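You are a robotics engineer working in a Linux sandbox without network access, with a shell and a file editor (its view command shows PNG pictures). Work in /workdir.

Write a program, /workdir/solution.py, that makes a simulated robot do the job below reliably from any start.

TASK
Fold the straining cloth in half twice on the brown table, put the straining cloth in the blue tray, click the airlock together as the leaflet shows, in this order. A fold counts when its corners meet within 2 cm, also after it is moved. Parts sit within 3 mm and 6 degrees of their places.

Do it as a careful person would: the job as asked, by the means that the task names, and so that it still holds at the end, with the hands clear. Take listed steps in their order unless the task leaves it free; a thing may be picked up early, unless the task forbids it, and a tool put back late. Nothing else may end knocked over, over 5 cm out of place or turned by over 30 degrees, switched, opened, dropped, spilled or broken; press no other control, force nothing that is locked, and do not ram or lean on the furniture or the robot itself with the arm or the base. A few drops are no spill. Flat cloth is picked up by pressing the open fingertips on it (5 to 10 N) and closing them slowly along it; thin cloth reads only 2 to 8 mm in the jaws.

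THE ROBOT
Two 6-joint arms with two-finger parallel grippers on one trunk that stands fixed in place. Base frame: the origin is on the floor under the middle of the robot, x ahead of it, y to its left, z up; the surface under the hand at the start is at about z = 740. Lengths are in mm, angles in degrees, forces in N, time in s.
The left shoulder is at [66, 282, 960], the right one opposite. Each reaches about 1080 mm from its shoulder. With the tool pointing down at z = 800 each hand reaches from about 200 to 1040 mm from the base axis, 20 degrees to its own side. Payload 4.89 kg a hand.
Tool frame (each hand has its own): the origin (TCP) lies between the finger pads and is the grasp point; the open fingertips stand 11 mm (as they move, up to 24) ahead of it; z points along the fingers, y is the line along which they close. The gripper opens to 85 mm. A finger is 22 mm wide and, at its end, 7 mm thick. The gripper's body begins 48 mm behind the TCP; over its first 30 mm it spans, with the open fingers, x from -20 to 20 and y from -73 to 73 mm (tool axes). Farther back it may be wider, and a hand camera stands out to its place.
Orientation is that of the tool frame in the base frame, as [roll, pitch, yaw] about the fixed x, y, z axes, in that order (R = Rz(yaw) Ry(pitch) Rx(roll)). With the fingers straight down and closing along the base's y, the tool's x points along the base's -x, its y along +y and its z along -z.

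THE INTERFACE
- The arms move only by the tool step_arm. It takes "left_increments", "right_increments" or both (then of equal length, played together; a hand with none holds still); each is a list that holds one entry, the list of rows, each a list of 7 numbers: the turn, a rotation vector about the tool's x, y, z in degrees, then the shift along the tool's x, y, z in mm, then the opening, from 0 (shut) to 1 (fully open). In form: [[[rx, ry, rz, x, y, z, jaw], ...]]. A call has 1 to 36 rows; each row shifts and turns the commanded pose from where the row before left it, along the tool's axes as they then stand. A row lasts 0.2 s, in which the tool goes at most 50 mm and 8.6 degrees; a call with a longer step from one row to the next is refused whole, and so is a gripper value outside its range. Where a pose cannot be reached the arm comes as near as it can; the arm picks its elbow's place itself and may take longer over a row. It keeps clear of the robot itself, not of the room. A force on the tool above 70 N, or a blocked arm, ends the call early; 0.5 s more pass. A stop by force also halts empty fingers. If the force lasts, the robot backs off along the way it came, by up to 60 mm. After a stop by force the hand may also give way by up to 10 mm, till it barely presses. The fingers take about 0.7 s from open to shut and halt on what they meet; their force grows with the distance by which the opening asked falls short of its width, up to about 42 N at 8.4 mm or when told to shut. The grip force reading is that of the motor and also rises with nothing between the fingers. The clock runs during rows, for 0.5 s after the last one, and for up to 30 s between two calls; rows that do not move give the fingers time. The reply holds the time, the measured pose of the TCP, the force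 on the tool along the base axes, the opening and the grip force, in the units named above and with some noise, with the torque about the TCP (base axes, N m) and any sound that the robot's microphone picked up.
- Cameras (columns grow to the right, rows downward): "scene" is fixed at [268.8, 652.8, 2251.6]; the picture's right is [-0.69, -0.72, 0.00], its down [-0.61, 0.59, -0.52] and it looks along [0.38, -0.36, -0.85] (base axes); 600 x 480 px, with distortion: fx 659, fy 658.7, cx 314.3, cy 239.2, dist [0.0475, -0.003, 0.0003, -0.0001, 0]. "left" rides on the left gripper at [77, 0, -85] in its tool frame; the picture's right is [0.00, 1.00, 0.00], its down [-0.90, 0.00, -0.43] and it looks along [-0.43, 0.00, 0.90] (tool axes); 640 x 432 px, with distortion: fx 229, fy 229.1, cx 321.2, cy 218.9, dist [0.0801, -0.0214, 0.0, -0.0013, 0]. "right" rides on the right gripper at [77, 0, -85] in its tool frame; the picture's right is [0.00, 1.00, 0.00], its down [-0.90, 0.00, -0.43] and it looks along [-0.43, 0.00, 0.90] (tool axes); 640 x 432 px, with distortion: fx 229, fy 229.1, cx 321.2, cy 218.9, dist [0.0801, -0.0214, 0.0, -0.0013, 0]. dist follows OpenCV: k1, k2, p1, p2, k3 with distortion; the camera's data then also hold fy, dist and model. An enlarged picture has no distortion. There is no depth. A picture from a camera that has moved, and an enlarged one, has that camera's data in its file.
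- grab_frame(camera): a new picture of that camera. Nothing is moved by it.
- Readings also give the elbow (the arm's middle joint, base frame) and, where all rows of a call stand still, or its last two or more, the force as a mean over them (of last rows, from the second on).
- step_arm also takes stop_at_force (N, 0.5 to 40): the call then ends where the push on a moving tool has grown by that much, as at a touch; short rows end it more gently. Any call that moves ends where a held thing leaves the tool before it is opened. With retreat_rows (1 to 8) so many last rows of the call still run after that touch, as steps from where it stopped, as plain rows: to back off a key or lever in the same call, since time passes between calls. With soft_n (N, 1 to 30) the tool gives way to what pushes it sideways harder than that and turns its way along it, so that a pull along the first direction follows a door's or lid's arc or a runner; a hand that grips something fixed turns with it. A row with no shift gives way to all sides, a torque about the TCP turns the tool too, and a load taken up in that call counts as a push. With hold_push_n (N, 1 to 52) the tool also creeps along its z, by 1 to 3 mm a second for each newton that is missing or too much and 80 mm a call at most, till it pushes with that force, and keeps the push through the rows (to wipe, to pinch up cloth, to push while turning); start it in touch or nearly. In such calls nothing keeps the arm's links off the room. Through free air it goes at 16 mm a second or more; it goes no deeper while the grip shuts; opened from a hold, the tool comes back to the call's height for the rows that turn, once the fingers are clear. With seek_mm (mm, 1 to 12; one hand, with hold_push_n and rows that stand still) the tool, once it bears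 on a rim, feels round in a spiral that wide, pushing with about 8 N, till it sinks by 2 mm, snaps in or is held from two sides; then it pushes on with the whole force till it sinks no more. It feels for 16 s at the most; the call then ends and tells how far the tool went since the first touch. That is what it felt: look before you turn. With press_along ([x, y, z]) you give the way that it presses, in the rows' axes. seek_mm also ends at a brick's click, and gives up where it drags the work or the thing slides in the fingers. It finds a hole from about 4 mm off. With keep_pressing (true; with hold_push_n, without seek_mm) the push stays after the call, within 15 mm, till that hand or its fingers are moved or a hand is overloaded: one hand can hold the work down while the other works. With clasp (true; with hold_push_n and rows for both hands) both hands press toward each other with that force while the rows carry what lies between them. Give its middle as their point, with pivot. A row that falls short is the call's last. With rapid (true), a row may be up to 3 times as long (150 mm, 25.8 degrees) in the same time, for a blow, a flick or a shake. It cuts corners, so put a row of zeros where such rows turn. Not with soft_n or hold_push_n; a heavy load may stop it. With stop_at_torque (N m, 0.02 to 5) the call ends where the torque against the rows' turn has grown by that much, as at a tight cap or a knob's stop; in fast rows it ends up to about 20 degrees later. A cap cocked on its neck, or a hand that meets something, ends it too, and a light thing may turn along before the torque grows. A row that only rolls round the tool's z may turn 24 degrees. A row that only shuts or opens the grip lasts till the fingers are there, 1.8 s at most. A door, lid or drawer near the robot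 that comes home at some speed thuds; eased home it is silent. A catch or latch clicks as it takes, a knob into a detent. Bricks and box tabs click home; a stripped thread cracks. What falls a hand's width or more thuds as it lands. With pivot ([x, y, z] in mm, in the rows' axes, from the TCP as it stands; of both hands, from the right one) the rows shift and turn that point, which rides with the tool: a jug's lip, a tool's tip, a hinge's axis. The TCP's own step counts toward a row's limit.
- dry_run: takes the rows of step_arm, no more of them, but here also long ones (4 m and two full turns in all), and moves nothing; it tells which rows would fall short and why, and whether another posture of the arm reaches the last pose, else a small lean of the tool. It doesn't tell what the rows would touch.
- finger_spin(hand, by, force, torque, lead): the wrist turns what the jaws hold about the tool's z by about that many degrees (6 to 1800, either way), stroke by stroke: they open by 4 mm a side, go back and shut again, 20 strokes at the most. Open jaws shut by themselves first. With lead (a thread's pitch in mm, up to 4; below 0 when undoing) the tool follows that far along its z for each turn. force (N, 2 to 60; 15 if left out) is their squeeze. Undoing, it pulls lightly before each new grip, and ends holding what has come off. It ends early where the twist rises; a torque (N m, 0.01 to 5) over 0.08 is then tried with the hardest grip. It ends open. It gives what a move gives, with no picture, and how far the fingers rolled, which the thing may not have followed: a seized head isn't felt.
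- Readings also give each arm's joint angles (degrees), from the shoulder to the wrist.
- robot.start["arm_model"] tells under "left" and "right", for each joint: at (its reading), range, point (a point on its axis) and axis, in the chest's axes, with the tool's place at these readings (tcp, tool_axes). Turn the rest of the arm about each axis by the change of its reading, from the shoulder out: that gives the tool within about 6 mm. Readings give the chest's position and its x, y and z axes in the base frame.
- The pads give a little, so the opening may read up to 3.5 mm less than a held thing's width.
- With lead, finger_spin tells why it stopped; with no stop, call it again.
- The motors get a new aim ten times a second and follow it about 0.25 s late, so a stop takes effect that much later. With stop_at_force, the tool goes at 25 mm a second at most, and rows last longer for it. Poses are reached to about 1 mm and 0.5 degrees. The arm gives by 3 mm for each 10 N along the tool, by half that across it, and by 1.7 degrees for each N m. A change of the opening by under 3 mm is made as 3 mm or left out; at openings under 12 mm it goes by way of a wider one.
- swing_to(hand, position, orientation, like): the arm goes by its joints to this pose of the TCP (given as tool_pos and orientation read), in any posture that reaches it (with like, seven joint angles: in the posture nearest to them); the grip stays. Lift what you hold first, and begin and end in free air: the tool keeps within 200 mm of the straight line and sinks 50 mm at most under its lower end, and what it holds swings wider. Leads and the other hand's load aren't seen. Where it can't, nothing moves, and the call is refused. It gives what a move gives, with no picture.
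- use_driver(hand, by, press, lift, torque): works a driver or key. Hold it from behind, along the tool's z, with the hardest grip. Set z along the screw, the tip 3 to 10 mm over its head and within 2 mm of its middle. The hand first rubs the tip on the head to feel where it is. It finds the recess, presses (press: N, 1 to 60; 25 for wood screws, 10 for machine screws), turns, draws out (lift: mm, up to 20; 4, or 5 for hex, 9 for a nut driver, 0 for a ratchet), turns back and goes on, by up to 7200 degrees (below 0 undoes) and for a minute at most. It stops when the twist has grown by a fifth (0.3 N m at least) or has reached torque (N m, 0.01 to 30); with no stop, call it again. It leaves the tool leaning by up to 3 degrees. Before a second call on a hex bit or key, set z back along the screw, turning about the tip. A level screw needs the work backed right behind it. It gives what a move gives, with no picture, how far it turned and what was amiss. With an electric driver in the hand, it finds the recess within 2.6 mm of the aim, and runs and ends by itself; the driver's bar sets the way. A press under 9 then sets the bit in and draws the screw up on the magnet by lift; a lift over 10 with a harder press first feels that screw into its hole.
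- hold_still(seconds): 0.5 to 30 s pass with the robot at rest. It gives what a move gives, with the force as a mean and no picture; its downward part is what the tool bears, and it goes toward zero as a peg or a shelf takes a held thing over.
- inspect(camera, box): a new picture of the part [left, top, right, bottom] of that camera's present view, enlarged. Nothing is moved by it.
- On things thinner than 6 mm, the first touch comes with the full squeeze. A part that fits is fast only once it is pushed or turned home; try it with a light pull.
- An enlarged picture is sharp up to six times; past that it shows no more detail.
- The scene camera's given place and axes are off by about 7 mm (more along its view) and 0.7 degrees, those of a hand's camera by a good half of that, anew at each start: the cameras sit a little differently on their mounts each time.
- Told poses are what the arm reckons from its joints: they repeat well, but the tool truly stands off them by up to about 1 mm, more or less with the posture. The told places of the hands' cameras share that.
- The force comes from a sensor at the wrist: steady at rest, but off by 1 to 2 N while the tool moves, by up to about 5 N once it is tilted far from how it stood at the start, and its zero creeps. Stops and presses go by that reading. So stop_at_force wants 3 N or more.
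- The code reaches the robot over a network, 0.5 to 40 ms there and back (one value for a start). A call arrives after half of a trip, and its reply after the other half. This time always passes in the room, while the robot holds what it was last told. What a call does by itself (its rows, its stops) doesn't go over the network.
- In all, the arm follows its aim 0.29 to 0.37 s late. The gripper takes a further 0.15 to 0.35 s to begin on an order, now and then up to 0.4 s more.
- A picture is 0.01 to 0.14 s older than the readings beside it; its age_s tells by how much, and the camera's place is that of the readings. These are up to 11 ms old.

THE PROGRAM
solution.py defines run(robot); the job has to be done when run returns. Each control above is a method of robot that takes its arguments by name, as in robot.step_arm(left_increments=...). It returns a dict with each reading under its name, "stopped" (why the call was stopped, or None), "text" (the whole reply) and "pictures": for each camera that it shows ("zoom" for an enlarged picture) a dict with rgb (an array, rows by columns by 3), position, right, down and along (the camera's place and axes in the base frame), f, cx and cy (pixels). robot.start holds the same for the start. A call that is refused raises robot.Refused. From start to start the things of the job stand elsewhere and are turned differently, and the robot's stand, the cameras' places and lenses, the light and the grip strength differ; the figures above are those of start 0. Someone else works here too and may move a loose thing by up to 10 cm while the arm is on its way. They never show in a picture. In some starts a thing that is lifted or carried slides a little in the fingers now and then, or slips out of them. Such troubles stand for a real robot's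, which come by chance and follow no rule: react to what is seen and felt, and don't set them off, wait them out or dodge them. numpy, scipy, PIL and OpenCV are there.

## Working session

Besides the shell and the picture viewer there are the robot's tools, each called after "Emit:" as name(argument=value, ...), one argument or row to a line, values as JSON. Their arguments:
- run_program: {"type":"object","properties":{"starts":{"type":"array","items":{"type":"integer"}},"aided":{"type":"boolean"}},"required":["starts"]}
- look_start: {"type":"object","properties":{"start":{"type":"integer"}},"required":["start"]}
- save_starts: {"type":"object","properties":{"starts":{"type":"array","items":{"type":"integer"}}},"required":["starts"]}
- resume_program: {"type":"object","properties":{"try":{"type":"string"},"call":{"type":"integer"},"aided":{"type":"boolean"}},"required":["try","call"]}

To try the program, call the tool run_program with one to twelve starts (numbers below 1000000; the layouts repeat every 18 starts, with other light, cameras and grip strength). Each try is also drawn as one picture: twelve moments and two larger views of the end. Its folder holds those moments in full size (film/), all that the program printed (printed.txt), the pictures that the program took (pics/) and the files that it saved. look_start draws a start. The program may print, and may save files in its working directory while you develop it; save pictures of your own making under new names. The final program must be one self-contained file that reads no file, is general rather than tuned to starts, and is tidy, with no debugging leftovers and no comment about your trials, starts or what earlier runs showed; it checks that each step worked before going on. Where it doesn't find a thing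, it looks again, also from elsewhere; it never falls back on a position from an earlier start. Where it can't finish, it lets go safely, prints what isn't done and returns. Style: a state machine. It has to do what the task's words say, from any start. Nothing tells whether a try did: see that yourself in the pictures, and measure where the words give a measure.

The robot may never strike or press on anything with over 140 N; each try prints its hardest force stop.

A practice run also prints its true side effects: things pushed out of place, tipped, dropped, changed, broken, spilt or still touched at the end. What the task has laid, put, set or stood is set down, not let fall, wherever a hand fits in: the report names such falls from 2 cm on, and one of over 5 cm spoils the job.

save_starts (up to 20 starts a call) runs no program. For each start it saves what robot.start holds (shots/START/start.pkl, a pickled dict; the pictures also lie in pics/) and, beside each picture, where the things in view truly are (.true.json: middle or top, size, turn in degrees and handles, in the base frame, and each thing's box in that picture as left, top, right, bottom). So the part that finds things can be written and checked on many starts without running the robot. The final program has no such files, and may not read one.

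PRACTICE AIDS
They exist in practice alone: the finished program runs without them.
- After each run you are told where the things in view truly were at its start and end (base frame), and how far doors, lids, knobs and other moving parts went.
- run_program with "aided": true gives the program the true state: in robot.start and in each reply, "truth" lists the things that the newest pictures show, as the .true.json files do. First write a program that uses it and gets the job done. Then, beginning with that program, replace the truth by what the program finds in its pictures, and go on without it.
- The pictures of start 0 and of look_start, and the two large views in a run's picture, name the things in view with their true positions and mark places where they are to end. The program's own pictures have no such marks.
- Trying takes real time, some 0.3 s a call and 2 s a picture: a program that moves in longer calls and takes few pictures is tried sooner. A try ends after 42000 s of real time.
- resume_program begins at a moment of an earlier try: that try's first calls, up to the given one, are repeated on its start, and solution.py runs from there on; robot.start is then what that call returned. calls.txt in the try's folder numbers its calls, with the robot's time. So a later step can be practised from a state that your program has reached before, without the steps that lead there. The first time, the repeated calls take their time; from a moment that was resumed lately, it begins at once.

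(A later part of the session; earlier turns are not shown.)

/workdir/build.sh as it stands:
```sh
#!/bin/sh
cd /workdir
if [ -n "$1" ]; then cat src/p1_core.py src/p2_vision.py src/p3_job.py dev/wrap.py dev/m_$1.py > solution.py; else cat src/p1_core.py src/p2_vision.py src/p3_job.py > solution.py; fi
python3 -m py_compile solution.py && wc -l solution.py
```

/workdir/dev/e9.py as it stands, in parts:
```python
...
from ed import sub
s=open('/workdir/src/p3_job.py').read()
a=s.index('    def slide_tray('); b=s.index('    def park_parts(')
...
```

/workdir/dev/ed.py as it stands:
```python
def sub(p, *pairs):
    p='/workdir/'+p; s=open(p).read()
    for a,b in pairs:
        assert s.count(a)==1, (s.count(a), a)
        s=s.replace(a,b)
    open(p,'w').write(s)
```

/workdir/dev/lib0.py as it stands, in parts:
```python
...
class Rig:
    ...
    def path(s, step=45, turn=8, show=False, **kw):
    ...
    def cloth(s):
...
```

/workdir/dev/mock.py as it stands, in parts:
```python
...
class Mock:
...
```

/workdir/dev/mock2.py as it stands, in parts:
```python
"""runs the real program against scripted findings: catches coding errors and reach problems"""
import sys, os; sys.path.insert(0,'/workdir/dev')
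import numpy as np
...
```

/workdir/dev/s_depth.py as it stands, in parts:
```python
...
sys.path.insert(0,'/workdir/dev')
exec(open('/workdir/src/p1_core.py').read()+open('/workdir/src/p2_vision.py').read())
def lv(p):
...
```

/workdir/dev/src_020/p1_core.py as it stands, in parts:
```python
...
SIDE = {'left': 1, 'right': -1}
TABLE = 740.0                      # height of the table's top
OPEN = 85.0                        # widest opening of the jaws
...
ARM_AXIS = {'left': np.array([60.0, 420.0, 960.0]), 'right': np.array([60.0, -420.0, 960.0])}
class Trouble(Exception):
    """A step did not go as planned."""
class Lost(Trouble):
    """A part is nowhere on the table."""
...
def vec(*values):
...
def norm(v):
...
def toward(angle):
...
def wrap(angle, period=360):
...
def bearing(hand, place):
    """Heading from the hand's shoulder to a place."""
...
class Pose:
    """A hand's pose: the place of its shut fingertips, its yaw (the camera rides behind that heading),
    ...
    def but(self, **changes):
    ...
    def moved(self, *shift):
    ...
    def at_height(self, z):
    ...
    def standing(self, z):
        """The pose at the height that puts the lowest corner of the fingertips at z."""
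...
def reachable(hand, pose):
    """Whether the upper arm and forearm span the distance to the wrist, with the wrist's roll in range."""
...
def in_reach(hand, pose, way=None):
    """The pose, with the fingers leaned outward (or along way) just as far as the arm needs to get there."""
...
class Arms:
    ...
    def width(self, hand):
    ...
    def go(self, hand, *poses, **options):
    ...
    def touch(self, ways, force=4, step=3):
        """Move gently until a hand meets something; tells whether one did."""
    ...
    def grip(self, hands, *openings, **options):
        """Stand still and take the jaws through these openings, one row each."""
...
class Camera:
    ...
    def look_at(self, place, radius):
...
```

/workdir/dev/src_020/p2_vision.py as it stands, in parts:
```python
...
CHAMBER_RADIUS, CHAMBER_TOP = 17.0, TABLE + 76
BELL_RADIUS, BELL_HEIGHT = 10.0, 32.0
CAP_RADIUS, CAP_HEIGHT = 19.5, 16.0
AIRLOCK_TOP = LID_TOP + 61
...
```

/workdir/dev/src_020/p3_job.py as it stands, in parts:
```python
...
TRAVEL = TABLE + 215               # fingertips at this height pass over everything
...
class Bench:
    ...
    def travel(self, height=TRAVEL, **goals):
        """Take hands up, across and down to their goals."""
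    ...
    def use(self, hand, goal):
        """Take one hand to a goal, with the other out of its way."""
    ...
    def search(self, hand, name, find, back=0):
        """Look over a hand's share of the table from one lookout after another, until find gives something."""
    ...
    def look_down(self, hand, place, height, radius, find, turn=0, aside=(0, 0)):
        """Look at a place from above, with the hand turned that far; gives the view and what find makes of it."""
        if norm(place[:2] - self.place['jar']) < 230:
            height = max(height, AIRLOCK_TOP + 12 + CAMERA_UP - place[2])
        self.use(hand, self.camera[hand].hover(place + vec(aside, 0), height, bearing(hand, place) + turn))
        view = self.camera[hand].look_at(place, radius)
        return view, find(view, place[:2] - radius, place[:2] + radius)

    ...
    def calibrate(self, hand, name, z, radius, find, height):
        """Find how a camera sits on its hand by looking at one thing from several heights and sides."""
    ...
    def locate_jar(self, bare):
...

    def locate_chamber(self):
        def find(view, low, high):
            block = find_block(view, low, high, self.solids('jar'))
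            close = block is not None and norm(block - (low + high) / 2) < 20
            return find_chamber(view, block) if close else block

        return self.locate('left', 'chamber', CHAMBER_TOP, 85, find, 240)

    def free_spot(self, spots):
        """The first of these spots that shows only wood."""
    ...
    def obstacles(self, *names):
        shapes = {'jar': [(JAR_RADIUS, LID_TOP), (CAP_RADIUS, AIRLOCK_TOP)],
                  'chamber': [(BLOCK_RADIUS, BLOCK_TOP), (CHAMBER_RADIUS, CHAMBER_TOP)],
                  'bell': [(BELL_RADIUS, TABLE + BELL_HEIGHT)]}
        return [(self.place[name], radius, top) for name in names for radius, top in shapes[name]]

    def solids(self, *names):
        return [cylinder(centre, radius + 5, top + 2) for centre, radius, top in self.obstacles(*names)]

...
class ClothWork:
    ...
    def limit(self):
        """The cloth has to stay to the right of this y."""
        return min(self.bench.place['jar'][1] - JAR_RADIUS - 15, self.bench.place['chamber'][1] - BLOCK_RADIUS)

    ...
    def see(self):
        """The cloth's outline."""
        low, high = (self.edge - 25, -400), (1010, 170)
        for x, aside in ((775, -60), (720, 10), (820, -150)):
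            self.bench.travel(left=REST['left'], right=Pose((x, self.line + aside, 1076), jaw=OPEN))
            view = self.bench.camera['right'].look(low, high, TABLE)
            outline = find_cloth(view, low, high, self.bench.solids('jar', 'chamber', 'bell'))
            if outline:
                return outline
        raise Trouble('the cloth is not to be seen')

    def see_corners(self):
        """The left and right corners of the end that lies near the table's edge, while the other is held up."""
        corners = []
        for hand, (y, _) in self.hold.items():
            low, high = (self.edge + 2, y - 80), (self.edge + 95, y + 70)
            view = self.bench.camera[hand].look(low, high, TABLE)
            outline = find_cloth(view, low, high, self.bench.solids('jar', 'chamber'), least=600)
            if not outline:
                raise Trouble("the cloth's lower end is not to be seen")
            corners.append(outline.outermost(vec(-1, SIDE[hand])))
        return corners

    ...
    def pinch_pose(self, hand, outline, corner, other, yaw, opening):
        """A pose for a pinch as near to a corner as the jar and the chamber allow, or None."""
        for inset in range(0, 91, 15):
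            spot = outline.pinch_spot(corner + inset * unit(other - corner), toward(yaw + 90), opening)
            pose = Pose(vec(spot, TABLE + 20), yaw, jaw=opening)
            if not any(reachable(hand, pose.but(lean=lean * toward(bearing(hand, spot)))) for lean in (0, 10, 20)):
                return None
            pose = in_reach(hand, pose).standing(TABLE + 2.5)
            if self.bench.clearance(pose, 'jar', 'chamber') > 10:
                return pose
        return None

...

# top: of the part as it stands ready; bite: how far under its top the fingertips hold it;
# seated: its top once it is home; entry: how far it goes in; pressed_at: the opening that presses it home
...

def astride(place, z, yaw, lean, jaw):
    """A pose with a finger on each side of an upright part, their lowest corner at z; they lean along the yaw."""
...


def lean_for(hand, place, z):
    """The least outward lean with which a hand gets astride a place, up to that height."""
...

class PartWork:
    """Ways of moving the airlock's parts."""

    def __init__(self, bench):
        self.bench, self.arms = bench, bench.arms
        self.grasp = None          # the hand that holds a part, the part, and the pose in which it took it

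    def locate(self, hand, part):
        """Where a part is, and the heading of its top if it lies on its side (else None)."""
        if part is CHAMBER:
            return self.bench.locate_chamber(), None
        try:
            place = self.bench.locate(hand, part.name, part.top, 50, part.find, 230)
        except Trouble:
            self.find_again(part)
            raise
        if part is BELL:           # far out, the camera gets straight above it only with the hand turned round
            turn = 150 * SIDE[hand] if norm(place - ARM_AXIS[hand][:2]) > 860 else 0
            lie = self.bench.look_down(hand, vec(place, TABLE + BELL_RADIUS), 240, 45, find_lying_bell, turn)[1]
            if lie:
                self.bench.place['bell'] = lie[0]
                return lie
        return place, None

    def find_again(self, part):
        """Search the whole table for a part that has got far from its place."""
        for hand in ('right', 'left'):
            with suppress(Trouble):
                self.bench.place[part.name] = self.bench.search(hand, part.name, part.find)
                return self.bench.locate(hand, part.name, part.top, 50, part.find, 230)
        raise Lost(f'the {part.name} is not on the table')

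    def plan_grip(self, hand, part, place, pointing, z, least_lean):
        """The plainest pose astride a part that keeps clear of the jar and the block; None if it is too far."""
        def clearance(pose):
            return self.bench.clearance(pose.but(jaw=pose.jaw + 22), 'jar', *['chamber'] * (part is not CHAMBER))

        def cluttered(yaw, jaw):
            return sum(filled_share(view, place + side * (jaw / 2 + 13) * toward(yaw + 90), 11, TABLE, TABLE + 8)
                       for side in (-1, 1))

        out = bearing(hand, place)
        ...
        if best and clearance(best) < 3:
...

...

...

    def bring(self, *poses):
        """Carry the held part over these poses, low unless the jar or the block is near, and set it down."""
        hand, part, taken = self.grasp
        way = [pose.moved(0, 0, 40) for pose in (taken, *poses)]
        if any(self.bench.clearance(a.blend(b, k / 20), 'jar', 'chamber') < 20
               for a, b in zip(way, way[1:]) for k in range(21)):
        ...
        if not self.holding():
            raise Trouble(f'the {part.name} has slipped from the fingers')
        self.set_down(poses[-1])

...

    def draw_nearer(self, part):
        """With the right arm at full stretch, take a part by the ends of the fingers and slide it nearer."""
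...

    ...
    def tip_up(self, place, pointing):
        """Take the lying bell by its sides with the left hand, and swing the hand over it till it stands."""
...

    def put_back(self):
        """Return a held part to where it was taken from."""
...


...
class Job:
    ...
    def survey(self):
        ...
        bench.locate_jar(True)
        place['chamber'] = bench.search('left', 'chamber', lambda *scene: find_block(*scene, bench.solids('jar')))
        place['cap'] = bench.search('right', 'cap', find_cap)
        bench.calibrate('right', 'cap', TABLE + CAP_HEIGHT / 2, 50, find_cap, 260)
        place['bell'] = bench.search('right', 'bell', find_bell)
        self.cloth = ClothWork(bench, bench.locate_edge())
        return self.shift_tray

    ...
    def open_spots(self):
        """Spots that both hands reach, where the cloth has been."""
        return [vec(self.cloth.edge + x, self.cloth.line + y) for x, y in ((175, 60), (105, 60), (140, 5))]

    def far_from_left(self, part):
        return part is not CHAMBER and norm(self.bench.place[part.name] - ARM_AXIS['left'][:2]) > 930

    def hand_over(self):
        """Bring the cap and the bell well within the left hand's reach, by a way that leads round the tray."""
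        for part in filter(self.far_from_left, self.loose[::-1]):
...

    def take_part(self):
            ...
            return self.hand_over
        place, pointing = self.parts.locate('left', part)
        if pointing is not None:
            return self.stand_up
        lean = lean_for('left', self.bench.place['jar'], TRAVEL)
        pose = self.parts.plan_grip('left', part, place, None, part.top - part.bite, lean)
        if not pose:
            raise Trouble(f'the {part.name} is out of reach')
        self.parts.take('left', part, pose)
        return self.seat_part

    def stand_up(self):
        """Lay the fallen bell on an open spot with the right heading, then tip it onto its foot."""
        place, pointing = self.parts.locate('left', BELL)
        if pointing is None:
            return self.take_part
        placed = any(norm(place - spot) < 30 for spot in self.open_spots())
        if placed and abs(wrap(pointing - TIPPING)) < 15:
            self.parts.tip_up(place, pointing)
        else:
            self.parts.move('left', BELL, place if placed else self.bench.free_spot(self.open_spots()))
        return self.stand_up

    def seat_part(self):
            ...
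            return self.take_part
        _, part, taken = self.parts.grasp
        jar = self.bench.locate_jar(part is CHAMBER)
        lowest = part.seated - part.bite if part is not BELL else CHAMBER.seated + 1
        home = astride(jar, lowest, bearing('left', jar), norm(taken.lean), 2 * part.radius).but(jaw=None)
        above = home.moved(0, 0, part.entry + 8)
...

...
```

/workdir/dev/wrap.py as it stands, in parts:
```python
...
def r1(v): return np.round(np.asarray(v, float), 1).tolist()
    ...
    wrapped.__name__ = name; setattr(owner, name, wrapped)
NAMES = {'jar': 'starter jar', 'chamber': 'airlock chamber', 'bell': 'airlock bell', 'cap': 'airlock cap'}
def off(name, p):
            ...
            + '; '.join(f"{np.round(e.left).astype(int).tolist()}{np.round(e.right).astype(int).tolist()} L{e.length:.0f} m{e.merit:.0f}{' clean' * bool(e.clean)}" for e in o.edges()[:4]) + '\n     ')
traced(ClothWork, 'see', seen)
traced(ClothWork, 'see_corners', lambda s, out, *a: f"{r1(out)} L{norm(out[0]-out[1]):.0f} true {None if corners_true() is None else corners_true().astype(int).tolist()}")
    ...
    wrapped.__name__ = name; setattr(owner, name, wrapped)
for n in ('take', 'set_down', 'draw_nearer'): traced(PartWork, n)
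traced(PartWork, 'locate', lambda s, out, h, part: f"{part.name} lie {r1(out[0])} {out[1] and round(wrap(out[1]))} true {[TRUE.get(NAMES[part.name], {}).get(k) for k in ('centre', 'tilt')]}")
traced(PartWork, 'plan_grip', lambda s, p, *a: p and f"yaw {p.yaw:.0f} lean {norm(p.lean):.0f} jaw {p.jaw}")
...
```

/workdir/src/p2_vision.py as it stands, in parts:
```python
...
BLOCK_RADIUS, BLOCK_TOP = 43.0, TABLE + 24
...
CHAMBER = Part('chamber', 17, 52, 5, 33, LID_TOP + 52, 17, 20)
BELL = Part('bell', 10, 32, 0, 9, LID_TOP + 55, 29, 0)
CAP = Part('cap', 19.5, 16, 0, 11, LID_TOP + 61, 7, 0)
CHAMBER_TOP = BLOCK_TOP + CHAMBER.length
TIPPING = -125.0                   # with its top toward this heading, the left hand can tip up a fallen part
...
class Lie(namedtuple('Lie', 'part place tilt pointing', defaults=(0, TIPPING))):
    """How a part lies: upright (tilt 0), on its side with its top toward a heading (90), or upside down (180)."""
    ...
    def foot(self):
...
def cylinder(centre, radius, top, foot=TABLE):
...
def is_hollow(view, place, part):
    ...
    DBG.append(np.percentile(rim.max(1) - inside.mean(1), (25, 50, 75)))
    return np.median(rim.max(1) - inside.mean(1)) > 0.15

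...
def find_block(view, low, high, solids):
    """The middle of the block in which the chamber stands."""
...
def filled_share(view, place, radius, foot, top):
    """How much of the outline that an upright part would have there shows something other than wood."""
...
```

```bash
cd /workdir && cat > /tmp/e2.py <<'EOF'
import sys, re; sys.path.insert(0,'/workdir/dev')
from ed import sub
p='/workdir/src/p2_vision.py'; s=open(p).read()
s=''.join(l for l in s.splitlines(True) if 'DBG' not in l)
s=s.replace('inside.mean(1)) > 0.15','inside.mean(1)) > 0.3')
open(p,'w').write(s)
p='/workdir/src/p3_job.py'; s=open(p).read()
a=s.index('# top: of the part as it stands ready'); b=s.index('def astride(')
s=s[:a]+s[b:]
a=s.index('class PartWork:'); b=s.index('    def bring(')
s=s[:a]+'''class PartWork:
    """Ways of moving the airlock's parts."""

    def __init__(self, bench):
        self.bench, self.arms = bench, bench.arms
        self.grasp = None          # the hand that holds a part, how the part lay, and the pose in which it was taken

    def finder(self, find, part):
        return lambda *scene: find(*scene, part, self.bench.solids('jar', 'block', margin=2))

    def locate(self, hand, part):
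        """Where a part is and how it lies. The chamber has no place of its own while it stands in its block."""
        try:
            if part.name not in self.bench.place:
                return Lie(part, self.bench.locate_block())
            place = self.bench.locate(hand, part.name, TABLE + part.length, 55, self.finder(find_part, part), 230)
        except Trouble:
            self.find_again(part)
            raise
        # Far out, the camera gets straight above it only with the hand turned round.
        turn = 150 * SIDE[hand] if norm(place - ARM_AXIS[hand][:2]) > 860 else 0
        lie = self.bench.look_down(hand, vec(place, TABLE + 10), 240, 55, self.finder(find_lie, part), turn)[1]
        if not lie and part is CHAMBER:
            raise Trouble('it is not to be seen how the chamber lies')
        return lie or Lie(part, place)

    def find_again(self, part):
        """Search the whole table for a part that has got far from its place."""
        known, find = dict(self.bench.place), self.finder(find_part, part)
        for hand in ('right', 'left'):
            with suppress(Trouble):
                self.bench.place[part.name] = self.bench.search(hand, part.name, find)
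                return self.bench.locate(hand, part.name, TABLE + part.length, 55, find, 230)
        self.bench.place = known
        raise Lost(f'the {part.name} is not on the table')

    def plan_grip(self, hand, lie, z, least_lean):
        """The plainest pose astride a part that keeps clear of the jar and the block, or None."""
        def clearance(pose):
            return self.bench.clearance(pose.but(jaw=pose.jaw + 22), 'jar', *['block'] * (lie.foot == TABLE))

        def cluttered(yaw, jaw):
            return sum(filled_share(view, lie.place + side * (jaw / 2 + 13) * toward(yaw + 90), 11, TABLE, TABLE + 8)
                       for side in (-1, 1))

        part, out = lie.part, bearing(hand, lie.place)
        ways = [(out + turn, 2 * part.radius, 0) for turn in range(-150, 151, 30)]
        if lie.tilt == 90:         # by the sides or by the ends, wherever the fingers have bare wood
            view = self.bench.camera[hand].look_at(vec(lie.place, TABLE), 60)
            ways = [(out + wrap(lie.pointing + turn - out), jaw, 80 * cluttered(lie.pointing + turn, jaw))
                    for turn, jaw in zip((0, 180, 90, 270), [2 * part.radius] * 2 + [part.length] * 2 * (not part.stem))]
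        costs = {pose: cost + lean + abs(yaw - out) / 4 + 10 * max(0, 20 - clearance(pose))
                 for yaw, jaw, cost in ways for lean in range(least_lean, max(least_lean, 44) + 1, 2)
                 for pose in [astride(lie.place, z, yaw, lean, jaw)]
                 if reachable(hand, pose.moved(0, 0, 40)) and clearance(pose) > 3}
        return min(costs, key=costs.get, default=None)

    def holding(self):
        if self.grasp and self.arms.width(self.grasp[0]) < self.grasp[2].jaw - 3:
            self.grasp = None
        return self.grasp is not None

    def take(self, hand, lie, pose):
        """Make sure that a part is still under the fingers, close on it and lift it clear."""
        part, wide = lie.part, pose.but(jaw=pose.jaw + 22)
        self.bench.travel(**{hand: in_reach(hand, wide.at_height(lie.top + 12))})
        view = self.bench.camera[hand].look_at(vec(lie.place, (lie.foot + lie.top) / 2), 75)
        core = min(part.radius, part.length / 2) if lie.tilt == 90 else part.radius
        if filled_share(view, lie.place, core, lie.foot, lie.top) < 0.8:
            raise Trouble(f'the {part.name} has been moved')
        if self.arms.touch({hand: [wide]}, 5, step=5):
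            raise Trouble(f'the fingers met something on their way to the {part.name}')
        self.arms.grip([hand], pose.jaw - 5.5)
        if abs(self.arms.width(hand) - pose.jaw) > 2.5:
            self.arms.grip([hand], wide.jaw)
            raise Trouble(f'the {part.name} was missed')
        self.grasp = hand, lie, pose
        self.arms.go(hand, in_reach(hand, pose.moved(0, 0, 40).but(jaw=None)), step=10)

'''+s[b:]
a=s.index('    def draw_nearer('); b=s.index('    def put_back(')
s=s[:a]+'''    def draw_out(self, hand, lie):
        """Take a part that is too far off, or too near the jar, by the ends of the fingers and slide it back."""
        part, out = lie.part, bearing(hand, lie.place)
        opening = min(OPEN, 26 + (np.hypot(2 * part.radius, part.length) if lie.tilt == 90 else 2 * part.radius))
        poses = [Pose(vec(lie.place, 0), out + turn, 48 * toward(out + turn), opening).standing(TABLE + 7)
                 for turn in sorted(range(-150, 151, 15), key=abs)]
        pose = max(poses, key=lambda pose: (reachable(hand, pose), min(self.bench.clearance(pose, 'jar', 'block'), 8)))
        if lie.foot != TABLE or self.bench.clearance(pose, 'jar', 'block') < 2:
            raise Trouble(f'there is no room to take the {part.name}')
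        near, before = (pose.moved(*(-back * toward(pose.yaw)), 0) for back in (75, 110))
        self.bench.use(hand, before)
        self.arms.touch({hand: [pose]}, 5, step=5)
        self.arms.grip([hand], 2 * part.radius - 5.5)
        self.arms.go(hand, near.but(jaw=None), step=8)
        self.arms.grip([hand], opening)
        self.arms.go(hand, before, before.moved(0, 0, 50), step=15)
        self.bench.place[part.name] = near.tip[:2]

    def move(self, hand, part, spot, via=()):
        """Set a part on another spot; one that lies on its side is turned toward the heading for tipping it up."""
        for _ in range(3):
            lie = self.locate(hand, part)
            z = max(TABLE + 3, lie.top - 25)
            here = self.plan_grip(hand, lie, z, lean_for(hand, spot, z + 45))
            if here:
                break
            self.draw_out(hand, lie)
        else:
            raise Trouble(f'the {part.name} is out of reach')

        def at(goal, turn):
            return astride(goal, z, bearing(hand, goal) + turn, norm(here.lean), here.jaw)

        wanted = here.yaw + TIPPING - lie.pointing if lie.tilt == 90 else bearing(hand, spot)
        there = min((at(spot, turn) for turn in range(-120, 121, 4)), key=lambda pose: (
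            not reachable(hand, pose.moved(0, 0, 40)), self.bench.clearance(pose, 'jar') < 15, abs(wrap(pose.yaw - wanted))))
        self.take(hand, lie, here)
        self.bring(*(at(point, 0) for point in via), there)
        self.bench.place[part.name] = spot

    def tip_over(self, lie):
        """Take a fallen part by its sides with the left hand and swing the hand over it by a quarter turn; gives how it
        then lies. The chamber cannot stand on its stem, so it stays in the hand."""
        part, along = lie.part, toward(lie.pointing)
        before = (lie.top - TABLE) / 2     # the height of its middle
        after = part.radius + part.length / 2 - before
        ahead, up = min(2 if lie.tilt == 90 else 6, after - 8), max(11.5 - before, -6)
        pose = Pose(vec(lie.place - ahead * along, TABLE + before + up), wrap(lie.pointing), -60 * along, 2 * part.radius)
        self.take('left', lie, pose)
        if part is not CHAMBER or lie.tilt == 180:
            self.bring(pose.but(lean=30 * along).at_height(TABLE + after - ahead))
        return lie._replace(place=pose.tip[:2] + up * along, tilt=lie.tilt - 90)

'''+s[b:]
open(p,'w').write(s)
sub('src/p3_job.py',
("    def locate_chamber(self):\n","    def locate_block(self):\n        \"\"\"The middle of the chamber that stands in the block.\"\"\"\n"),
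("return self.locate('left', 'chamber', CHAMBER_TOP, 85, find, 240)","return self.locate('left', 'block', CHAMBER_TOP, 85, find, 240)"),
("AIRLOCK_TOP + 12","CAP.seated + 12"),
("""(CAP_RADIUS, AIRLOCK_TOP)],
                  'chamber': [(BLOCK_RADIUS, BLOCK_TOP), (CHAMBER_RADIUS, CHAMBER_TOP)],
                  'bell': [(BELL_RADIUS, TABLE + BELL_HEIGHT)]}""","""(CAP.radius, CAP.seated)],
                  'block': [(BLOCK_RADIUS, BLOCK_TOP), (CHAMBER.radius, CHAMBER_TOP)],
                  'bell': [(BELL.radius, TABLE + BELL.length)]}"""),
("""    def solids(self, *names):
        return [cylinder(centre, radius + 5, top + 2)""","""    def solids(self, *names, margin=5):
        return [cylinder(centre, radius + margin, top + 2)"""),
("self.bench.place['chamber'][1] - BLOCK_RADIUS","self.bench.place['block'][1] - BLOCK_RADIUS"),
("solids('jar', 'chamber', 'bell')","solids('jar', 'block', 'bell')"),
("solids('jar', 'chamber'), least","solids('jar', 'block'), least"),
("clearance(pose, 'jar', 'chamber') > 10","clearance(pose, 'jar', 'block') > 10"),
("k / 20), 'jar', 'chamber')","k / 20), 'jar', 'block')"),
("        hand, part, taken = self.grasp\n","        hand, lie, taken = self.grasp\n"),
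("f'the {part.name} has slipped","f'the {lie.part.name} has slipped"),
("""        place['chamber'] = bench.search('left', 'chamber', lambda *scene: find_block(*scene, bench.solids('jar')))
        place['cap'] = bench.search('right', 'cap', find_cap)
        bench.calibrate('right', 'cap', TABLE + CAP_HEIGHT / 2, 50, find_cap, 260)
        place['bell'] = bench.search('right', 'bell', find_bell)
""","""        place['block'] = bench.search('left', 'block', lambda *scene: find_block(*scene, bench.solids('jar')))
        place['cap'] = bench.search('right', 'cap', self.parts.finder(find_part, CAP))
        bench.calibrate('right', 'cap', TABLE + CAP.length / 2, 50, self.parts.finder(find_part, CAP), 260)
        place['bell'] = bench.search('right', 'bell', self.parts.finder(find_part, BELL))
"""),
("""        \"\"\"Spots that both hands reach, where the cloth has been.\"\"\"
        return [vec(self.cloth.edge + x, self.cloth.line + y) for x, y in ((175, 60), (105, 60), (140, 5))]""",
"""        \"\"\"Spots that both hands reach, where the cloth has been; at the last two there is room to tip a part up.\"\"\"
        return [vec(self.cloth.edge + x, self.cloth.line + y) for x, y in ((240, 70), (175, 60), (105, 60))]"""),
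("return part is not CHAMBER and norm(self.bench.place[part.name]","return part.name in self.bench.place and norm(self.bench.place[part.name]"),
("Bring the cap and the bell well within","Bring the loose parts well within"),
("""        place, pointing = self.parts.locate('left', part)
        if pointing is not None:
            return self.stand_up
        lean = lean_for('left', self.bench.place['jar'], TRAVEL)
        pose = self.parts.plan_grip('left', part, place, None, part.top - part.bite, lean)
        if not pose:
            raise Trouble(f'the {part.name} is out of reach')
        self.parts.take('left', part, pose)
        return self.seat_part
""","""        lie = self.parts.locate('left', part)
        if lie.tilt:
            return self.stand_up
        pose = self.parts.plan_grip('left', lie, lie.top - part.bite, lean_for('left', self.bench.place['jar'], TRAVEL))
        if not pose:
            self.parts.draw_out('left', lie)
            return self.take_part
        self.parts.take('left', lie, pose)
        return self.seat_part
"""),
("""        \"\"\"Lay the fallen bell on an open spot with the right heading, then tip it onto its foot.\"\"\"
        place, pointing = self.parts.locate('left', BELL)
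        if pointing is None:
            return self.take_part
        placed = any(norm(place - spot) < 30 for spot in self.open_spots())
        if placed and abs(wrap(pointing - TIPPING)) < 15:
            self.parts.tip_up(place, pointing)
        else:
            self.parts.move('left', BELL, place if placed else self.bench.free_spot(self.open_spots()))
        return self.stand_up
""","""        \"\"\"Lay a fallen part on an open spot with the right heading, then tip it till it is upright.\"\"\"
        lie, spots = self.parts.locate('left', self.loose[0]), self.open_spots()[:0:-1]
        placed = any(norm(lie.place - spot) < 30 for spot in spots)
        if lie.tilt and not (placed and abs(wrap(lie.pointing - TIPPING)) < 15):
            self.parts.move('left', lie.part, lie.place if placed else self.bench.free_spot(spots))
            return self.stand_up
        while lie.tilt:
            lie = self.parts.tip_over(lie)
        return self.seat_part
"""),
("""        _, part, taken = self.parts.grasp
        jar = self.bench.locate_jar(part is CHAMBER)
""","""        _, (part, _, tilt, _), taken = self.parts.grasp
        lean = tilt - norm(taken.lean) if tilt else norm(taken.lean)   # the lean at which the held part is upright
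        jar = self.bench.locate_jar(part is CHAMBER)
"""),
("bearing('left', jar), norm(taken.lean), 2 * part.radius)","bearing('left', jar), lean, 2 * part.radius)"),
)
EOF
python3 /tmp/e2.py && grep -n "BELL_\|CAP_\|CHAMBER_R\|AIRLOCK_TOP\|'chamber'" src/*.py; cat dev/mock2.py; sed -n 1,200p dev/mock.py | head -80
```

```text
src/p2_vision.py:13:CHAMBER = Part('chamber', 17, 52, 5, 33, LID_TOP + 52, 17, 20)
"""runs the real program against scripted findings: catches coding errors and reach problems"""
import sys, os; sys.path.insert(0,'/workdir/dev')
import numpy as np
from mock import Mock
def poly(P):
    P=np.array(P,float); return np.vstack([np.linspace(a,b,int(np.linalg.norm(b-a)),endpoint=False) for a,b in zip(P,np.roll(P,-1,0))]).astype(np.float32)
for st in map(int, sys.argv[1:]):
    d = f'/tmp/mock/x_start{st}'; os.makedirs(d, exist_ok=True); os.chdir(d)
    ns = {'__name__':'solution'}; exec(compile(open('/workdir/solution.py').read(),'solution.py','exec'), ns)
    m = Mock(st % 18); T = m.things; xy = lambda n: np.array(T[n]['centre'][:2], float); job = lambda: ns['JOB'][0]; state = lambda: ns['STATE'][0]
    m.draw = lambda pic, shape: {**pic, 'rgb': np.full((*shape, 3), (95, 69, 48), np.uint8)}
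    ns['find_jar'] = lambda *a: xy('starter jar'); ns['find_block'] = ns['find_chamber'] = lambda *a: xy('airlock chamber')
    for n in ('cap', 'bell'):
        f = (lambda n: lambda *a: job().bench.place.get(n, xy('airlock ' + n)))(n); ns['find_' + n] = f; ns[n.upper()] = ns[n.upper()]._replace(find=f)
    tray = T.get('blue tray') or T['tray']; home = np.array(tray.get('centre', tray.get('top'))[:2], float), (tray['yaw'] + 45) % 90 - 45; aside = np.array([722.5, -488]), 0
    cnt = {}
    def find_tray(*a):
        s = state(); cnt[s] = cnt.get(s, 0) + 1
        if s in ('put_in_tray', 'check_tray') or (s == 'fetch_tray' and cnt[s] > 1): return np.array([722.5, job().cloth.line - 209]), 0
        return home if (s, cnt[s]) == ('shift_tray', 1) or (s == 'return_tray' and cnt[s] > 1) else aside
    ns['find_tray'] = find_tray; ns['mount_error'] = lambda *a: (np.zeros(6), 0); ns['find_table_edge'] = lambda *a: 594.5
    def shapes():
        y = job().cloth.line; sq = lambda x0, x1, r, y=y: [(x0, y + r), (x0, y - r), (x1, y - r), (x1, y + r)]
        yield [(828, 99), (700, -10), (734, -150), (880, -60)]
        yield [(640, y + 150), (660, y - 170), (900, y - 100), (800, y + 60)]
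        yield sq(625, 930, 150)
        yield sq(625, 930, 150)
        yield sq(625, 945, 167); yield sq(632, 800, 167); yield sq(632, 800, 167); yield sq(610, 944, 84, y); yield from [sq(632, 800, 84, y + 20)] * 4
    G = shapes()
    def find_cloth(view, low, high, *a, **kw):
        s = state(); y = job().cloth.line
        P = next(G) if s == 'assess_cloth' or high[0] == 1010 else [(632, y + 167), (632, y - 167), (690, y - 167), (690, y + 167)] if s == 'first_fold' else [(632, y + 104), (632, y - 64), (690, y - 64), (690, y + 104)] if s == 'second_fold' else np.array([722.5, y - 209]) + 84 * np.array([(-1, 1), (-1, -1), (1, -1), (1, 1)])
        return ns['Outline'](poly(P))
    ns['find_cloth'] = find_cloth; ns['filled_share'] = lambda *a: 1
    step = m.step_arm
    def step_arm(**kw):
        stop = kw.pop('stop_at_force', None)
        if stop and state().startswith('spread'): kw['stop_at_force'] = stop
        if stop and state() == 'press_part': kw['left_increments'] = [kw['left_increments'][0][:-2]]
        r = step(**kw)
        if stop and state() in ('press_part', 'seat_part'): r['stopped'] = 'touch'
        for h in ('left', 'right'):
            if any(abs(m.w[h] - w) < .1 for w in (28.5, 14.5, 33.5)): r[h + '_width'] = m.w[h] + 6
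        return r
    m.step_arm = step_arm; rep = m.reply
    def reply(*a, **k):
        r = rep(*a, **k)
        for h in ('left', 'right'):
            if any(abs(m.w[h] - w) < .1 for w in (28.5, 14.5, 33.5)): r[h + '_width'] = m.w[h] + 6
            if state() == 'put_in_tray' and m.w[h] < 1: r[h + '_width'] = 2.8
        return r
    m.reply = reply
    print('---', st); ns['run'](m); print('sim time', round(m.t))
"""kinematic stand-in for the robot: only to catch coding errors and reach problems"""
import sys; sys.path.insert(0,'/workdir/dev')
import numpy as np, cv2, pickle, json, os
from ik import Arm
from lib0 import rpy, Rot, stretch, project
class Refused(Exception): pass
class Mock:
    Refused = Refused
    def __init__(s, start=2, corners=None):
        s.start = pickle.load(open(f'/workdir/shots/{start}/start.pkl','rb'))
        s.things = {}
        for c in ('scene','left','right'):
            for t in json.load(open(f'/workdir/shots/{start}/pics/000_{c}.true.json'))['things']: s.things[t['name']] = t
        c = s.things['straining cloth']; c['own_corners'] = corners or [[615,165,741],[935,165,741],[935,-165,741],[615,-165,741]]; c['lies_open'] = 1.0
        s.start['truth'] = list(s.things.values())
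        s.p = {h: np.array(s.start[h+'_tool_pos']) for h in ('left','right')}; s.R = {h: rpy(s.start[h+'_orientation']) for h in s.p}; s.w = {h: 85. for h in s.p}; s.t = 0
        s.mount = {}; s.arm = {h: Arm(s.start, h) for h in s.p}
        for h in s.p:
            pic = s.start['pictures'][h]
            s.mount[h] = {k: s.R[h].T @ (pic[k] - (s.p[h] if k == 'position' else 0)) for k in ('position','right','down','along')}
    def reply(s, pics={}, stopped=None):
        d = dict(stopped=stopped, text='', time_s=round(s.t,1), pictures=pics, truth=list(s.things.values()))
        for h in s.p:
            d.update({h+'_tool_pos': np.round(s.p[h],1).tolist(), h+'_orientation': np.round(Rot.from_matrix(s.R[h]).as_euler('xyz',degrees=True),1).tolist(), h+'_contact_force':[0,0,0], h+'_torque':[0,0,0], h+'_width': max(3.0,round(s.w[h],1)), h+'_gripper_force':0, h+'_joint angles': s.start[h+'_joint angles'], h+'_elbow': s.start[h+'_elbow']})
        return d
    def step_arm(s, left_increments=None, right_increments=None, **kw):
        n = set(); warned = set()
        for h, inc in (('left',left_increments),('right',right_increments)):
            if inc is None: continue
            rows = inc[0]; n.add(len(rows)); assert 1 <= len(rows) <= 36, len(rows)
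            json.dumps(rows)
            for k, r in enumerate(rows):
                if kw.get('stop_at_force') and k >= 4 and len(rows) > 5: break
                assert np.linalg.norm(r[:3]) <= 8.6 or (abs(r[0])+abs(r[1]) < 1e-6 and abs(r[2]) <= 24), r
                assert np.linalg.norm(r[3:6]) <= 50 and 0 <= r[6] <= 1, r
                s.p[h] = s.p[h] + s.R[h] @ r[3:6]; s.R[h] = s.R[h] @ Rot.from_rotvec(r[:3],degrees=True).as_matrix(); s.w[h] = r[6]*85
                a = s.arm[h]; e = a.solve(s.p[h], s.R[h])
                if e > 2 and h not in warned: warned.add(h); print('  !! short', h, f't={s.t:.0f}', np.round(s.p[h]), round(e), np.round(a.q))
        assert len(n) == 1
        s.t += 0.2*n.pop()+0.5
        return s.reply()
    def pretend(s, name):
        c = s.things['straining cloth']
        if name.startswith('f1'): c['own_corners'] = [[635,160,741],[635,162,742],[635,-160,742],[635,-162,741]]; s.shape = [[635,160,741],[795,160,741],[795,-160,741],[635,-160,741]]
        if name.startswith('ro'): c['own_corners'] = [[612,-80,741],[613,-81,742],[945,-80,742],[945,-81,741]]; s.shape = [[612,80,741],[945,80,741],[945,-80,741],[612,-80,741]]
        if name.startswith('f2'): c['own_corners'] = [[635,80,741]]*4; s.shape = [[635,80,741],[795,80,741],[795,-80,741],[635,-80,741]]
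    shape = None
    def dry_run(s, **kw): json.dumps(kw); return {'text': 'every row is in reach'}
    def hold_still(s, seconds): s.t += seconds; return s.reply()
    def cam(s, h):
        pic = dict(s.start['pictures'][h])
        if h != 'scene': pic.update({k: s.R[h] @ v + (s.p[h] if k == 'position' else 0) for k, v in s.mount[h].items()})
        return pic
    def draw(s, pic, shape):
        im = np.full((*shape,3), (95,69,48), np.uint8)
        cv2.fillPoly(im, [np.clip(project({**pic,'dist':None}, s.shape or s.things['straining cloth']['own_corners']),-5000,5000).astype(np.int32)], (200,189,166))
        pic['rgb'] = im; return pic
    def grab_frame(s, camera): pic = s.cam(camera); return s.reply({camera: s.draw(pic, pic['rgb'].shape[:2])})
    def inspect(s, camera, box):
        pic = s.cam(camera); H, W = pic['rgb'].shape[:2]
        assert 0 <= box[0] < box[2] <= W and 0 <= box[1] < box[3] <= H, box
        k = min(640/(box[2]-box[0]), 640/(box[3]-box[1]))
        pic = {**{a: pic[a] for a in ('position','right','down','along')}, 'f': pic['f']*k, 'cx': (pic['cx']-box[0])*k, 'cy': (pic['cy']-box[1])*k}
        return s.reply({'zoom': s.draw(pic, (int((box[3]-box[1])*k), int((box[2]-box[0])*k)))})
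if __name__ == '__main__':
    for st in map(int, sys.argv[1:]):
        d = f'/tmp/mock/x_start{st}'; os.makedirs(d, exist_ok=True); os.chdir(d)
        ns = {'__name__':'solution'}; exec(compile(open('/workdir/solution.py').read(),'solution.py','exec'), ns); ns['run'](Mock(st % 18))
```

```bash
cd /workdir && python3 - <<'EOF'
import sys; sys.path.insert(0,'dev')
from ed import sub
sub('dev/mock2.py',("""    for n in ('cap', 'bell'):
        f = (lambda n: lambda *a: job().bench.place.get(n, xy('airlock ' + n)))(n); ns['find_' + n] = f; ns[n.upper()] = ns[n.upper()]._replace(find=f)
""","""    ns['find_part'] = lambda v, l, h, part, s: job().bench.place.get(part.name, xy('airlock ' + part.name)); ns['find_lie'] = lambda *a: None
"""))
sub('dev/wrap.py',("NAMES = {'jar': 'starter jar', ","NAMES = {'jar': 'starter jar', 'block': 'airlock chamber', "),
("'set_down', 'draw_nearer')","'set_down', 'draw_out', 'tip_over')"),
("lie {r1(out[0])} {out[1] and round(wrap(out[1]))} true","lie {r1(out.place)} tilt {out.tilt} to {wrap(out.pointing):.0f} true"))
EOF
cat > dev/mock3.py <<'EOF'
"""fallen part scenarios against the kinematic stand-in"""
import sys, os; sys.path.insert(0,'/workdir/dev')
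import numpy as np
from mock import Mock
rng=np.random.default_rng(int(sys.argv[1])); N=np.linalg.norm
for n in range(int(sys.argv[2])):
    st=int(rng.choice([0,2,3,4,9])); d = f'/tmp/mock/x_start{st}'; os.makedirs(d, exist_ok=True); os.chdir(d)
    ns = {'__name__':'solution'}; exec(compile(open('/workdir/solution.py').read(),'solution.py','exec'), ns)
    m = Mock(st); T = m.things; xy = lambda n: np.array(T[n]['centre'][:2], float)
    m.draw = lambda pic, shape: {**pic, 'rgb': np.full((8,8, 3), (95, 69, 48), np.uint8)}
    part=ns[rng.choice(['BELL','CAP','CHAMBER'])]; tilt=int(rng.choice([90,180,0][:2+(part.name!='chamber')]))
    p=np.array([rng.uniform(680,1030), rng.uniform(-580,420)])
    if len(sys.argv)>3: p=xy('starter jar')+(52+part.radius+rng.uniform(3,25))*ns['toward'](rng.uniform(0,360))
    S={'lie':ns['Lie'](part,p,tilt,rng.uniform(-180,180) if tilt==90 else -125)}
    if N(p-xy('starter jar'))<54+part.radius or N(p-xy('airlock chamber'))<50+part.radius: continue
    job=ns['Job'](m); job.cloth=ns['ClothWork'](job.bench,593.); job.loose=[part]
    job.bench.place.update(jar=xy('starter jar'),block=xy('airlock chamber')); job.bench.place[part.name]=p
    ns['find_part']=lambda *a: S['lie'].place; ns['find_lie']=lambda *a: S['lie']; ns['find_jar']=lambda *a: xy('starter jar')
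    ns['filled_share']=lambda v,p,r,*a: 0 if r==11 else 1
    job.bench.free_spot=lambda spots: spots[int(rng.integers(len(spots)))]
    PW=ns['PartWork']; sd=PW.set_down; dn=PW.draw_out; ev=[]
    def set_down(self,pose):
        taken=self.grasp[2]; ev.append(f"{self.grasp[0][0]}:{taken.yaw:.0f}/{N(taken.lean):.0f}/{taken.jaw:.0f}->{pose.yaw:.0f}"); l=S['lie']
        if abs(N(taken.lean)-60)<1: S['lie']=l._replace(tilt=l.tilt-90,pointing=l.pointing if l.tilt==180 else -125)
        else: S['lie']=l._replace(place=pose.tip[:2]-0.2*pose.lean,pointing=l.pointing+(pose.yaw-taken.yaw)*(l.tilt==90))
        sd(self,pose)
    def draw(self,hand,lie): dn(self,hand,lie); S['lie']=S['lie']._replace(place=self.bench.place[part.name]); ev.append('draw')
    PW.set_down=set_down; PW.draw_out=draw
    rep=m.reply
    def reply(*a,**k):
        r=rep(*a,**k)
        for h in ('left','right'):
            if any(abs(m.w[h]-w)<.1 for w in (14.5,26.5,28.5,33.5,10.5)): r[h+'_width']=m.w[h]+6
        return r
    m.reply=reply; step=m.step_arm
    def step_arm(**kw):
        stop=kw.pop('stop_at_force',None); r=step(**kw)
        if stop and s==job.seat_part: r['stopped']='touch'
        return r
    m.step_arm=step_arm
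    print(st,part.name,p.round(),tilt,round(S['lie'].pointing),end=' '); s=job.take_part
    try:
        for k in range(14):
            s=s()
            if s==job.press_part: break
    except ns['Trouble'] as e: print('TROUBLE',e,end=' ')
    print(*ev, 'OK' if s==job.press_part else 'FAIL', round(m.t))
EOF
./build.sh full && python3 dev/mock2.py 0 9 4 && ./build.sh && python3 dev/mock3.py 1 30 && echo near && python3 dev/mock3.py 2 30 near
```

```text
1655 solution.py
--- 0
done
P0.22 P0.42 E0.82 P0.82 F0.96 turn[320, 320] seco[320, 320] put_[460] retu[460] rt=7
sim time 588
--- 9
done
P0.22 P0.42 E0.82 P0.82 F0.96 turn[320, 320] seco[320, 320] put_[460] retu[460] rt=7
sim time 584
--- 4
done
P0.22 P0.42 E0.82 P0.82 F0.96 turn[320, 320] seco[320, 320] put_[460] retu[460] rt=7
sim time 586
1543 solution.py
3 cap [730. 369.] 0 -125 OK 21
9 bell [828. 248.] 90 -33 l:-33/2/20->-126 l:-126/60/20->-126 OK 67
3 bell [944. -42.] 90 -61 r:29/12/32->-34 l:-124/60/20->-124 OK 80
4 bell [ 839. -446.] 90 -35 r:-35/0/20->-89 l:1/0/32->-35 l:-125/60/20->-125 OK 100
2 cap [ 943. -300.] 90 -5 r:-5/0/39->-91 l:-1/0/16->-35 l:-125/60/39->-125 OK 125
4 chamber [ 869. -303.] 90 -122 r:58/0/34->55 OK 55
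2 chamber [721.  43.] 90 100 l:-80/0/34->57 OK 56
2 cap [694. -51.] 0 -125 OK 22
9 chamber [702.  61.] 90 127 draw l:-53/0/34->56 OK 66
3 chamber [974. -71.] 90 4 r:4/18/34->-87 l:-87/0/34->-126 OK 84
4 bell [967. 103.] 90 103 l:13/16/32->-155 l:-65/0/20->-123 l:-123/60/20->-123 OK 104
0 cap [ 747. -498.] 0 -125 r:-7/0/39->29 OK 53
9 chamber [ 987. -108.] 180 -125 r:19/18/34->28 l:-125/60/34->-125 OK 72
2 chamber [906. 140.] 90 121 l:-59/0/34->57 OK 80
9 bell [ 993. -157.] 90 32 r:32/16/20->-92 l:-2/0/32->-34 l:-124/60/20->-124 OK 93
9 bell [1002.  247.] 180 -125 l:-10/12/20->-36 l:-125/60/20->-125 l:-125/60/20->-125 OK 90
3 chamber [766. 189.] 90 -104 l:-104/0/34->-123 OK 48
9 chamber [ 969. -415.] 90 -45 r:-45/2/34->-94 l:-94/0/34->-126 OK 106
2 bell [ 743. -184.] 0 -125 OK 31
3 bell [ 827. -474.] 180 -125 r:-4/0/20->29 l:-29/0/20->-34 l:-125/60/20->-125 l:-125/60/20->-125 OK 130
4 chamber [934.  74.] 90 -25 l:-25/8/34->-123 OK 58
9 bell [ 964. -238.] 180 -125 r:11/4/20->30 l:-125/60/20->-125 l:-125/60/20->-125 OK 90
3 chamber [1029. -337.] 90 -88 draw r:92/0/34->57 l:57/0/34->54 OK 130
9 bell [ 924. -451.] 0 -125 r:-2/0/20->30 OK 53
0 cap [ 913. -124.] 90 31 r:31/0/39->-90 l:0/0/16->-35 l:-125/60/39->-125 OK 104
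3 chamber [ 808. -132.] 180 -125 l:-36/6/34->-31 l:-125/60/34->-125 OK 89
3 cap [ 751. -296.] 90 -67 r:23/0/16->-35 l:-35/0/16->-35 l:-125/60/39->-125 OK 114
2 chamber [1020.  195.] 180 -125 TROUBLE there is no room to take the chamber FAIL 10
4 chamber [889. 338.] 180 -125 l:-66/14/34->-33 l:-125/60/34->-125 OK 67
near
9 bell [720.  70.] 90 -112 l:68/14/20->56 l:-124/60/20->-124 OK 67
9 bell [669. 175.] 180 -125 draw l:-22/0/20->-36 l:-125/60/20->-125 l:-125/60/20->-125 OK 98
4 chamber [865. 335.] 180 -125 l:-36/14/34->-35 l:-125/60/34->-125 OK 66
0 bell [885. 341.] 90 153 l:-27/16/20->54 l:-126/60/20->-126 OK 72
2 cap [994. 225.] 180 -125 TROUBLE there is no room to take the cap FAIL 10
3 chamber [865. 149.] 90 130 draw l:-50/0/34->57 OK 66
2 cap [905. 197.] 180 -125 l:75/14/39->-31 l:-125/60/39->-125 l:-125/60/39->-125 OK 104
4 cap [911. 208.] 0 -125 OK 26
3 cap [1016.  181.] 180 -125 TROUBLE there is no room to take the cap FAIL 10
3 bell [963. 257.] 0 -125 TROUBLE there is no room to take the bell FAIL 10
4 cap [860. 303.] 90 -4 l:-4/14/39->-123 l:-123/60/39->-123 OK 70
4 cap [868. 221.] 180 -125 l:46/14/39->-33 l:-125/60/39->-125 l:-125/60/39->-125 OK 80
0 cap [1003.  289.] 180 -125 TROUBLE there is no room to take the cap FAIL 10
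4 bell [1004.  284.] 180 -125 TROUBLE there is no room to take the bell FAIL 10
4 chamber [899. 354.] 180 -125 l:-64/14/34->-35 l:-125/60/34->-125 OK 67
2 bell [974. 329.] 0 -125 TROUBLE there is no room to take the bell FAIL 10
2 chamber [916. 360.] 90 147 draw l:-33/0/34->54 OK 68
9 bell [806. 179.] 90 -113 TROUBLE there is no room to take the bell FAIL 8
3 bell [1012.  222.] 0 -125 TROUBLE there is no room to take the bell FAIL 10
9 chamber [667. 203.] 180 -125 l:-50/14/34->-34 l:-125/60/34->-125 OK 63
3 cap [858. 246.] 0 -125 OK 18
9 chamber [646. 114.] 90 77 draw l:-103/0/34->54 OK 71
4 bell [987. 244.] 180 -125 TROUBLE there is no room to take the bell FAIL 10
2 bell [911. 208.] 0 -125 OK 27
4 bell [995. 229.] 0 -125 TROUBLE there is no room to take the bell FAIL 10
4 bell [912. 197.] 0 -125 OK 27
0 bell [857. 299.] 0 -125 OK 21
3 bell [900. 126.] 0 -125 OK 27
4 bell [997. 335.] 180 -125 draw l:-1/4/20->-30 l:-30/0/20->-35 l:-125/60/20->-125 l:-125/60/20->-125 OK 166
```

```bash
cd /workdir && for f in runs/01[3-9]_*/log.txt runs/020_*/log.txt runs/00[5-9]*/log.txt; do grep -H -i "slip\|leaves the tool\|left the\|thud" $f | cut -c1-190; done | head -60
```

```text
runs/014_start266/log.txt:      ! ['stopped in row 1 (left hand): the held thing left the tool; the commanded pose is now the measured one'] t=158.6 rt=453 l[904.5, 183.1, 920.5] y-16 l0 F[-
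runs/015_start271/log.txt:      ! stopped in row 9 (right hand): the held thing left the tool; the commanded pose is now the measured one
runs/015_start278/log.txt:      ! stopped in row 1 (left hand): the held thing left the tool; the commanded pose is now the measured one
runs/016_start293/log.txt:      ! stopped in row 1 (left hand): the held thing left the tool; the commanded pose is now the measured one
runs/016_start298/log.txt:      ! stopped in row 8 (right hand): the held thing left the tool; the commanded pose is now the measured one
runs/016_start298/log.txt:  TROUBLE Trouble('the right hand stopped short of [698. -14. 792.]: stopped in row 8 (right hand): the held thing left the tool; the commanded pose is now the meas
runs/016_start300/log.txt:      ! stopped in row 6 (right hand): the held thing left the tool; the commanded pose is now the measured one
runs/016_start300/log.txt:  TROUBLE Trouble('the right hand stopped short of [ 976. -555.  782.]: stopped in row 6 (right hand): the held thing left the tool; the commanded pose is now the m
runs/019_start309/log.txt:      ! stopped in row 6 (right hand): the held thing left the tool; the commanded pose is now the measured one
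runs/019_start309/log.txt:  TROUBLE Trouble('the right hand stopped short of [702.  -8. 795.]: stopped in row 6 (right hand): the held thing left the tool; the commanded pose is now the meas
runs/019_start311/log.txt:      ! stopped in row 4 (right hand): the held thing left the tool; the commanded pose is now the measured one
runs/019_start311/log.txt:  TROUBLE Trouble('the bell has slipped from the fingers') t110 r(905,-556,792.6) w14.8
runs/019_start312/log.txt:      ! heard: thud stopped in row 9 (left hand): the held thing left the tool; the commanded pose is now the measured one
runs/019_start312/log.txt:  TROUBLE Trouble('the left hand stopped short of [929. 266. 973.]: stopped in row 9 (left hand): the held thing left the tool; the commanded pose is now the measur
runs/019_start316/log.txt:      ! stopped in row 15 (right hand): the held thing left the tool; the commanded pose is now the measured one
runs/019_start316/log.txt:  TROUBLE Trouble('the right hand stopped short of [ 905. -555.  792.]: stopped in row 15 (right hand): the held thing left the tool; the commanded pose is now the 
runs/019_start317/log.txt:      ! heard: thud stopped in row 9 (left hand): the held thing left the tool; the commanded pose is now the measured one
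runs/019_start317/log.txt:  TROUBLE Trouble('the left hand stopped short of [949. 289. 973.]: stopped in row 9 (left hand): the held thing left the tool; the commanded pose is now the measur
runs/020_start326/log.txt:      ! stopped in row 5 (right hand): the held thing left the tool; the commanded pose is now the measured one
runs/020_start326/log.txt:  TROUBLE Trouble('the bell has slipped from the fingers') t121 r(905,-555,792.2) w14.9
runs/020_start326/log.txt:      ! stopped in row 17 (right hand): the held thing left the tool; the commanded pose is now the measured one
runs/020_start326/log.txt:  TROUBLE Trouble('the bell has slipped from the fingers') t161 r(904,-557,785.0) w14.3
runs/020_start327/log.txt:      ! heard: thud
runs/020_start328/log.txt:      ! stopped in row 19 (right hand): the held thing left the tool; the commanded pose is now the measured one
runs/020_start328/log.txt:  TROUBLE Trouble('the right hand stopped short of [768. -30. 781.]: stopped in row 19 (right hand): the held thing left the tool; the commanded pose is now the mea
runs/020_start329/log.txt:      ! heard: thud
runs/020_start331/log.txt:      ! heard: thud, thud
runs/020_start332/log.txt:      ! heard: thud
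runs/020_start333/log.txt:      ! stopped in row 20 (right hand): the held thing left the tool; the commanded pose is now the measured one
runs/020_start333/log.txt:  TROUBLE Trouble('the bell has slipped from the fingers') t362 r(697,-54,786.3) w14.0
runs/020_start334/log.txt:      ! heard: thud
runs/020_start335/log.txt:      ! heard: thud
runs/007_start114/log.txt:   stopped: stopped in row 9 (left hand): the held thing left the tool; the commanded pose is now the measured o
runs/007_start114/log.txt:   stopped: stopped in row 9 (left hand): the held thing left the tool; the commanded pose is now the measured o
runs/007_start128/log.txt:   stopped: stopped in row 2 (right hand): the held thing left the tool; the commanded pose is now the measured 
runs/007_start128/log.txt:   stopped: stopped in row 2 (right hand): the held thing left the tool; the commanded pose is now the measured 
runs/008_start3/log.txt:    TEXT ["left joints allow a turn about the tool's z of: [180.0, -170.0]", 'heard: thud, thud, thud']
runs/008_start3/log.txt:    TEXT ["left joints allow a turn about the tool's z of: [180.0, -160.0]", 'heard: thud, thud']
runs/008_start4/log.txt:    TEXT ["left joints allow a turn about the tool's z of: [170.0, -170.0]", 'heard: thud']
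```

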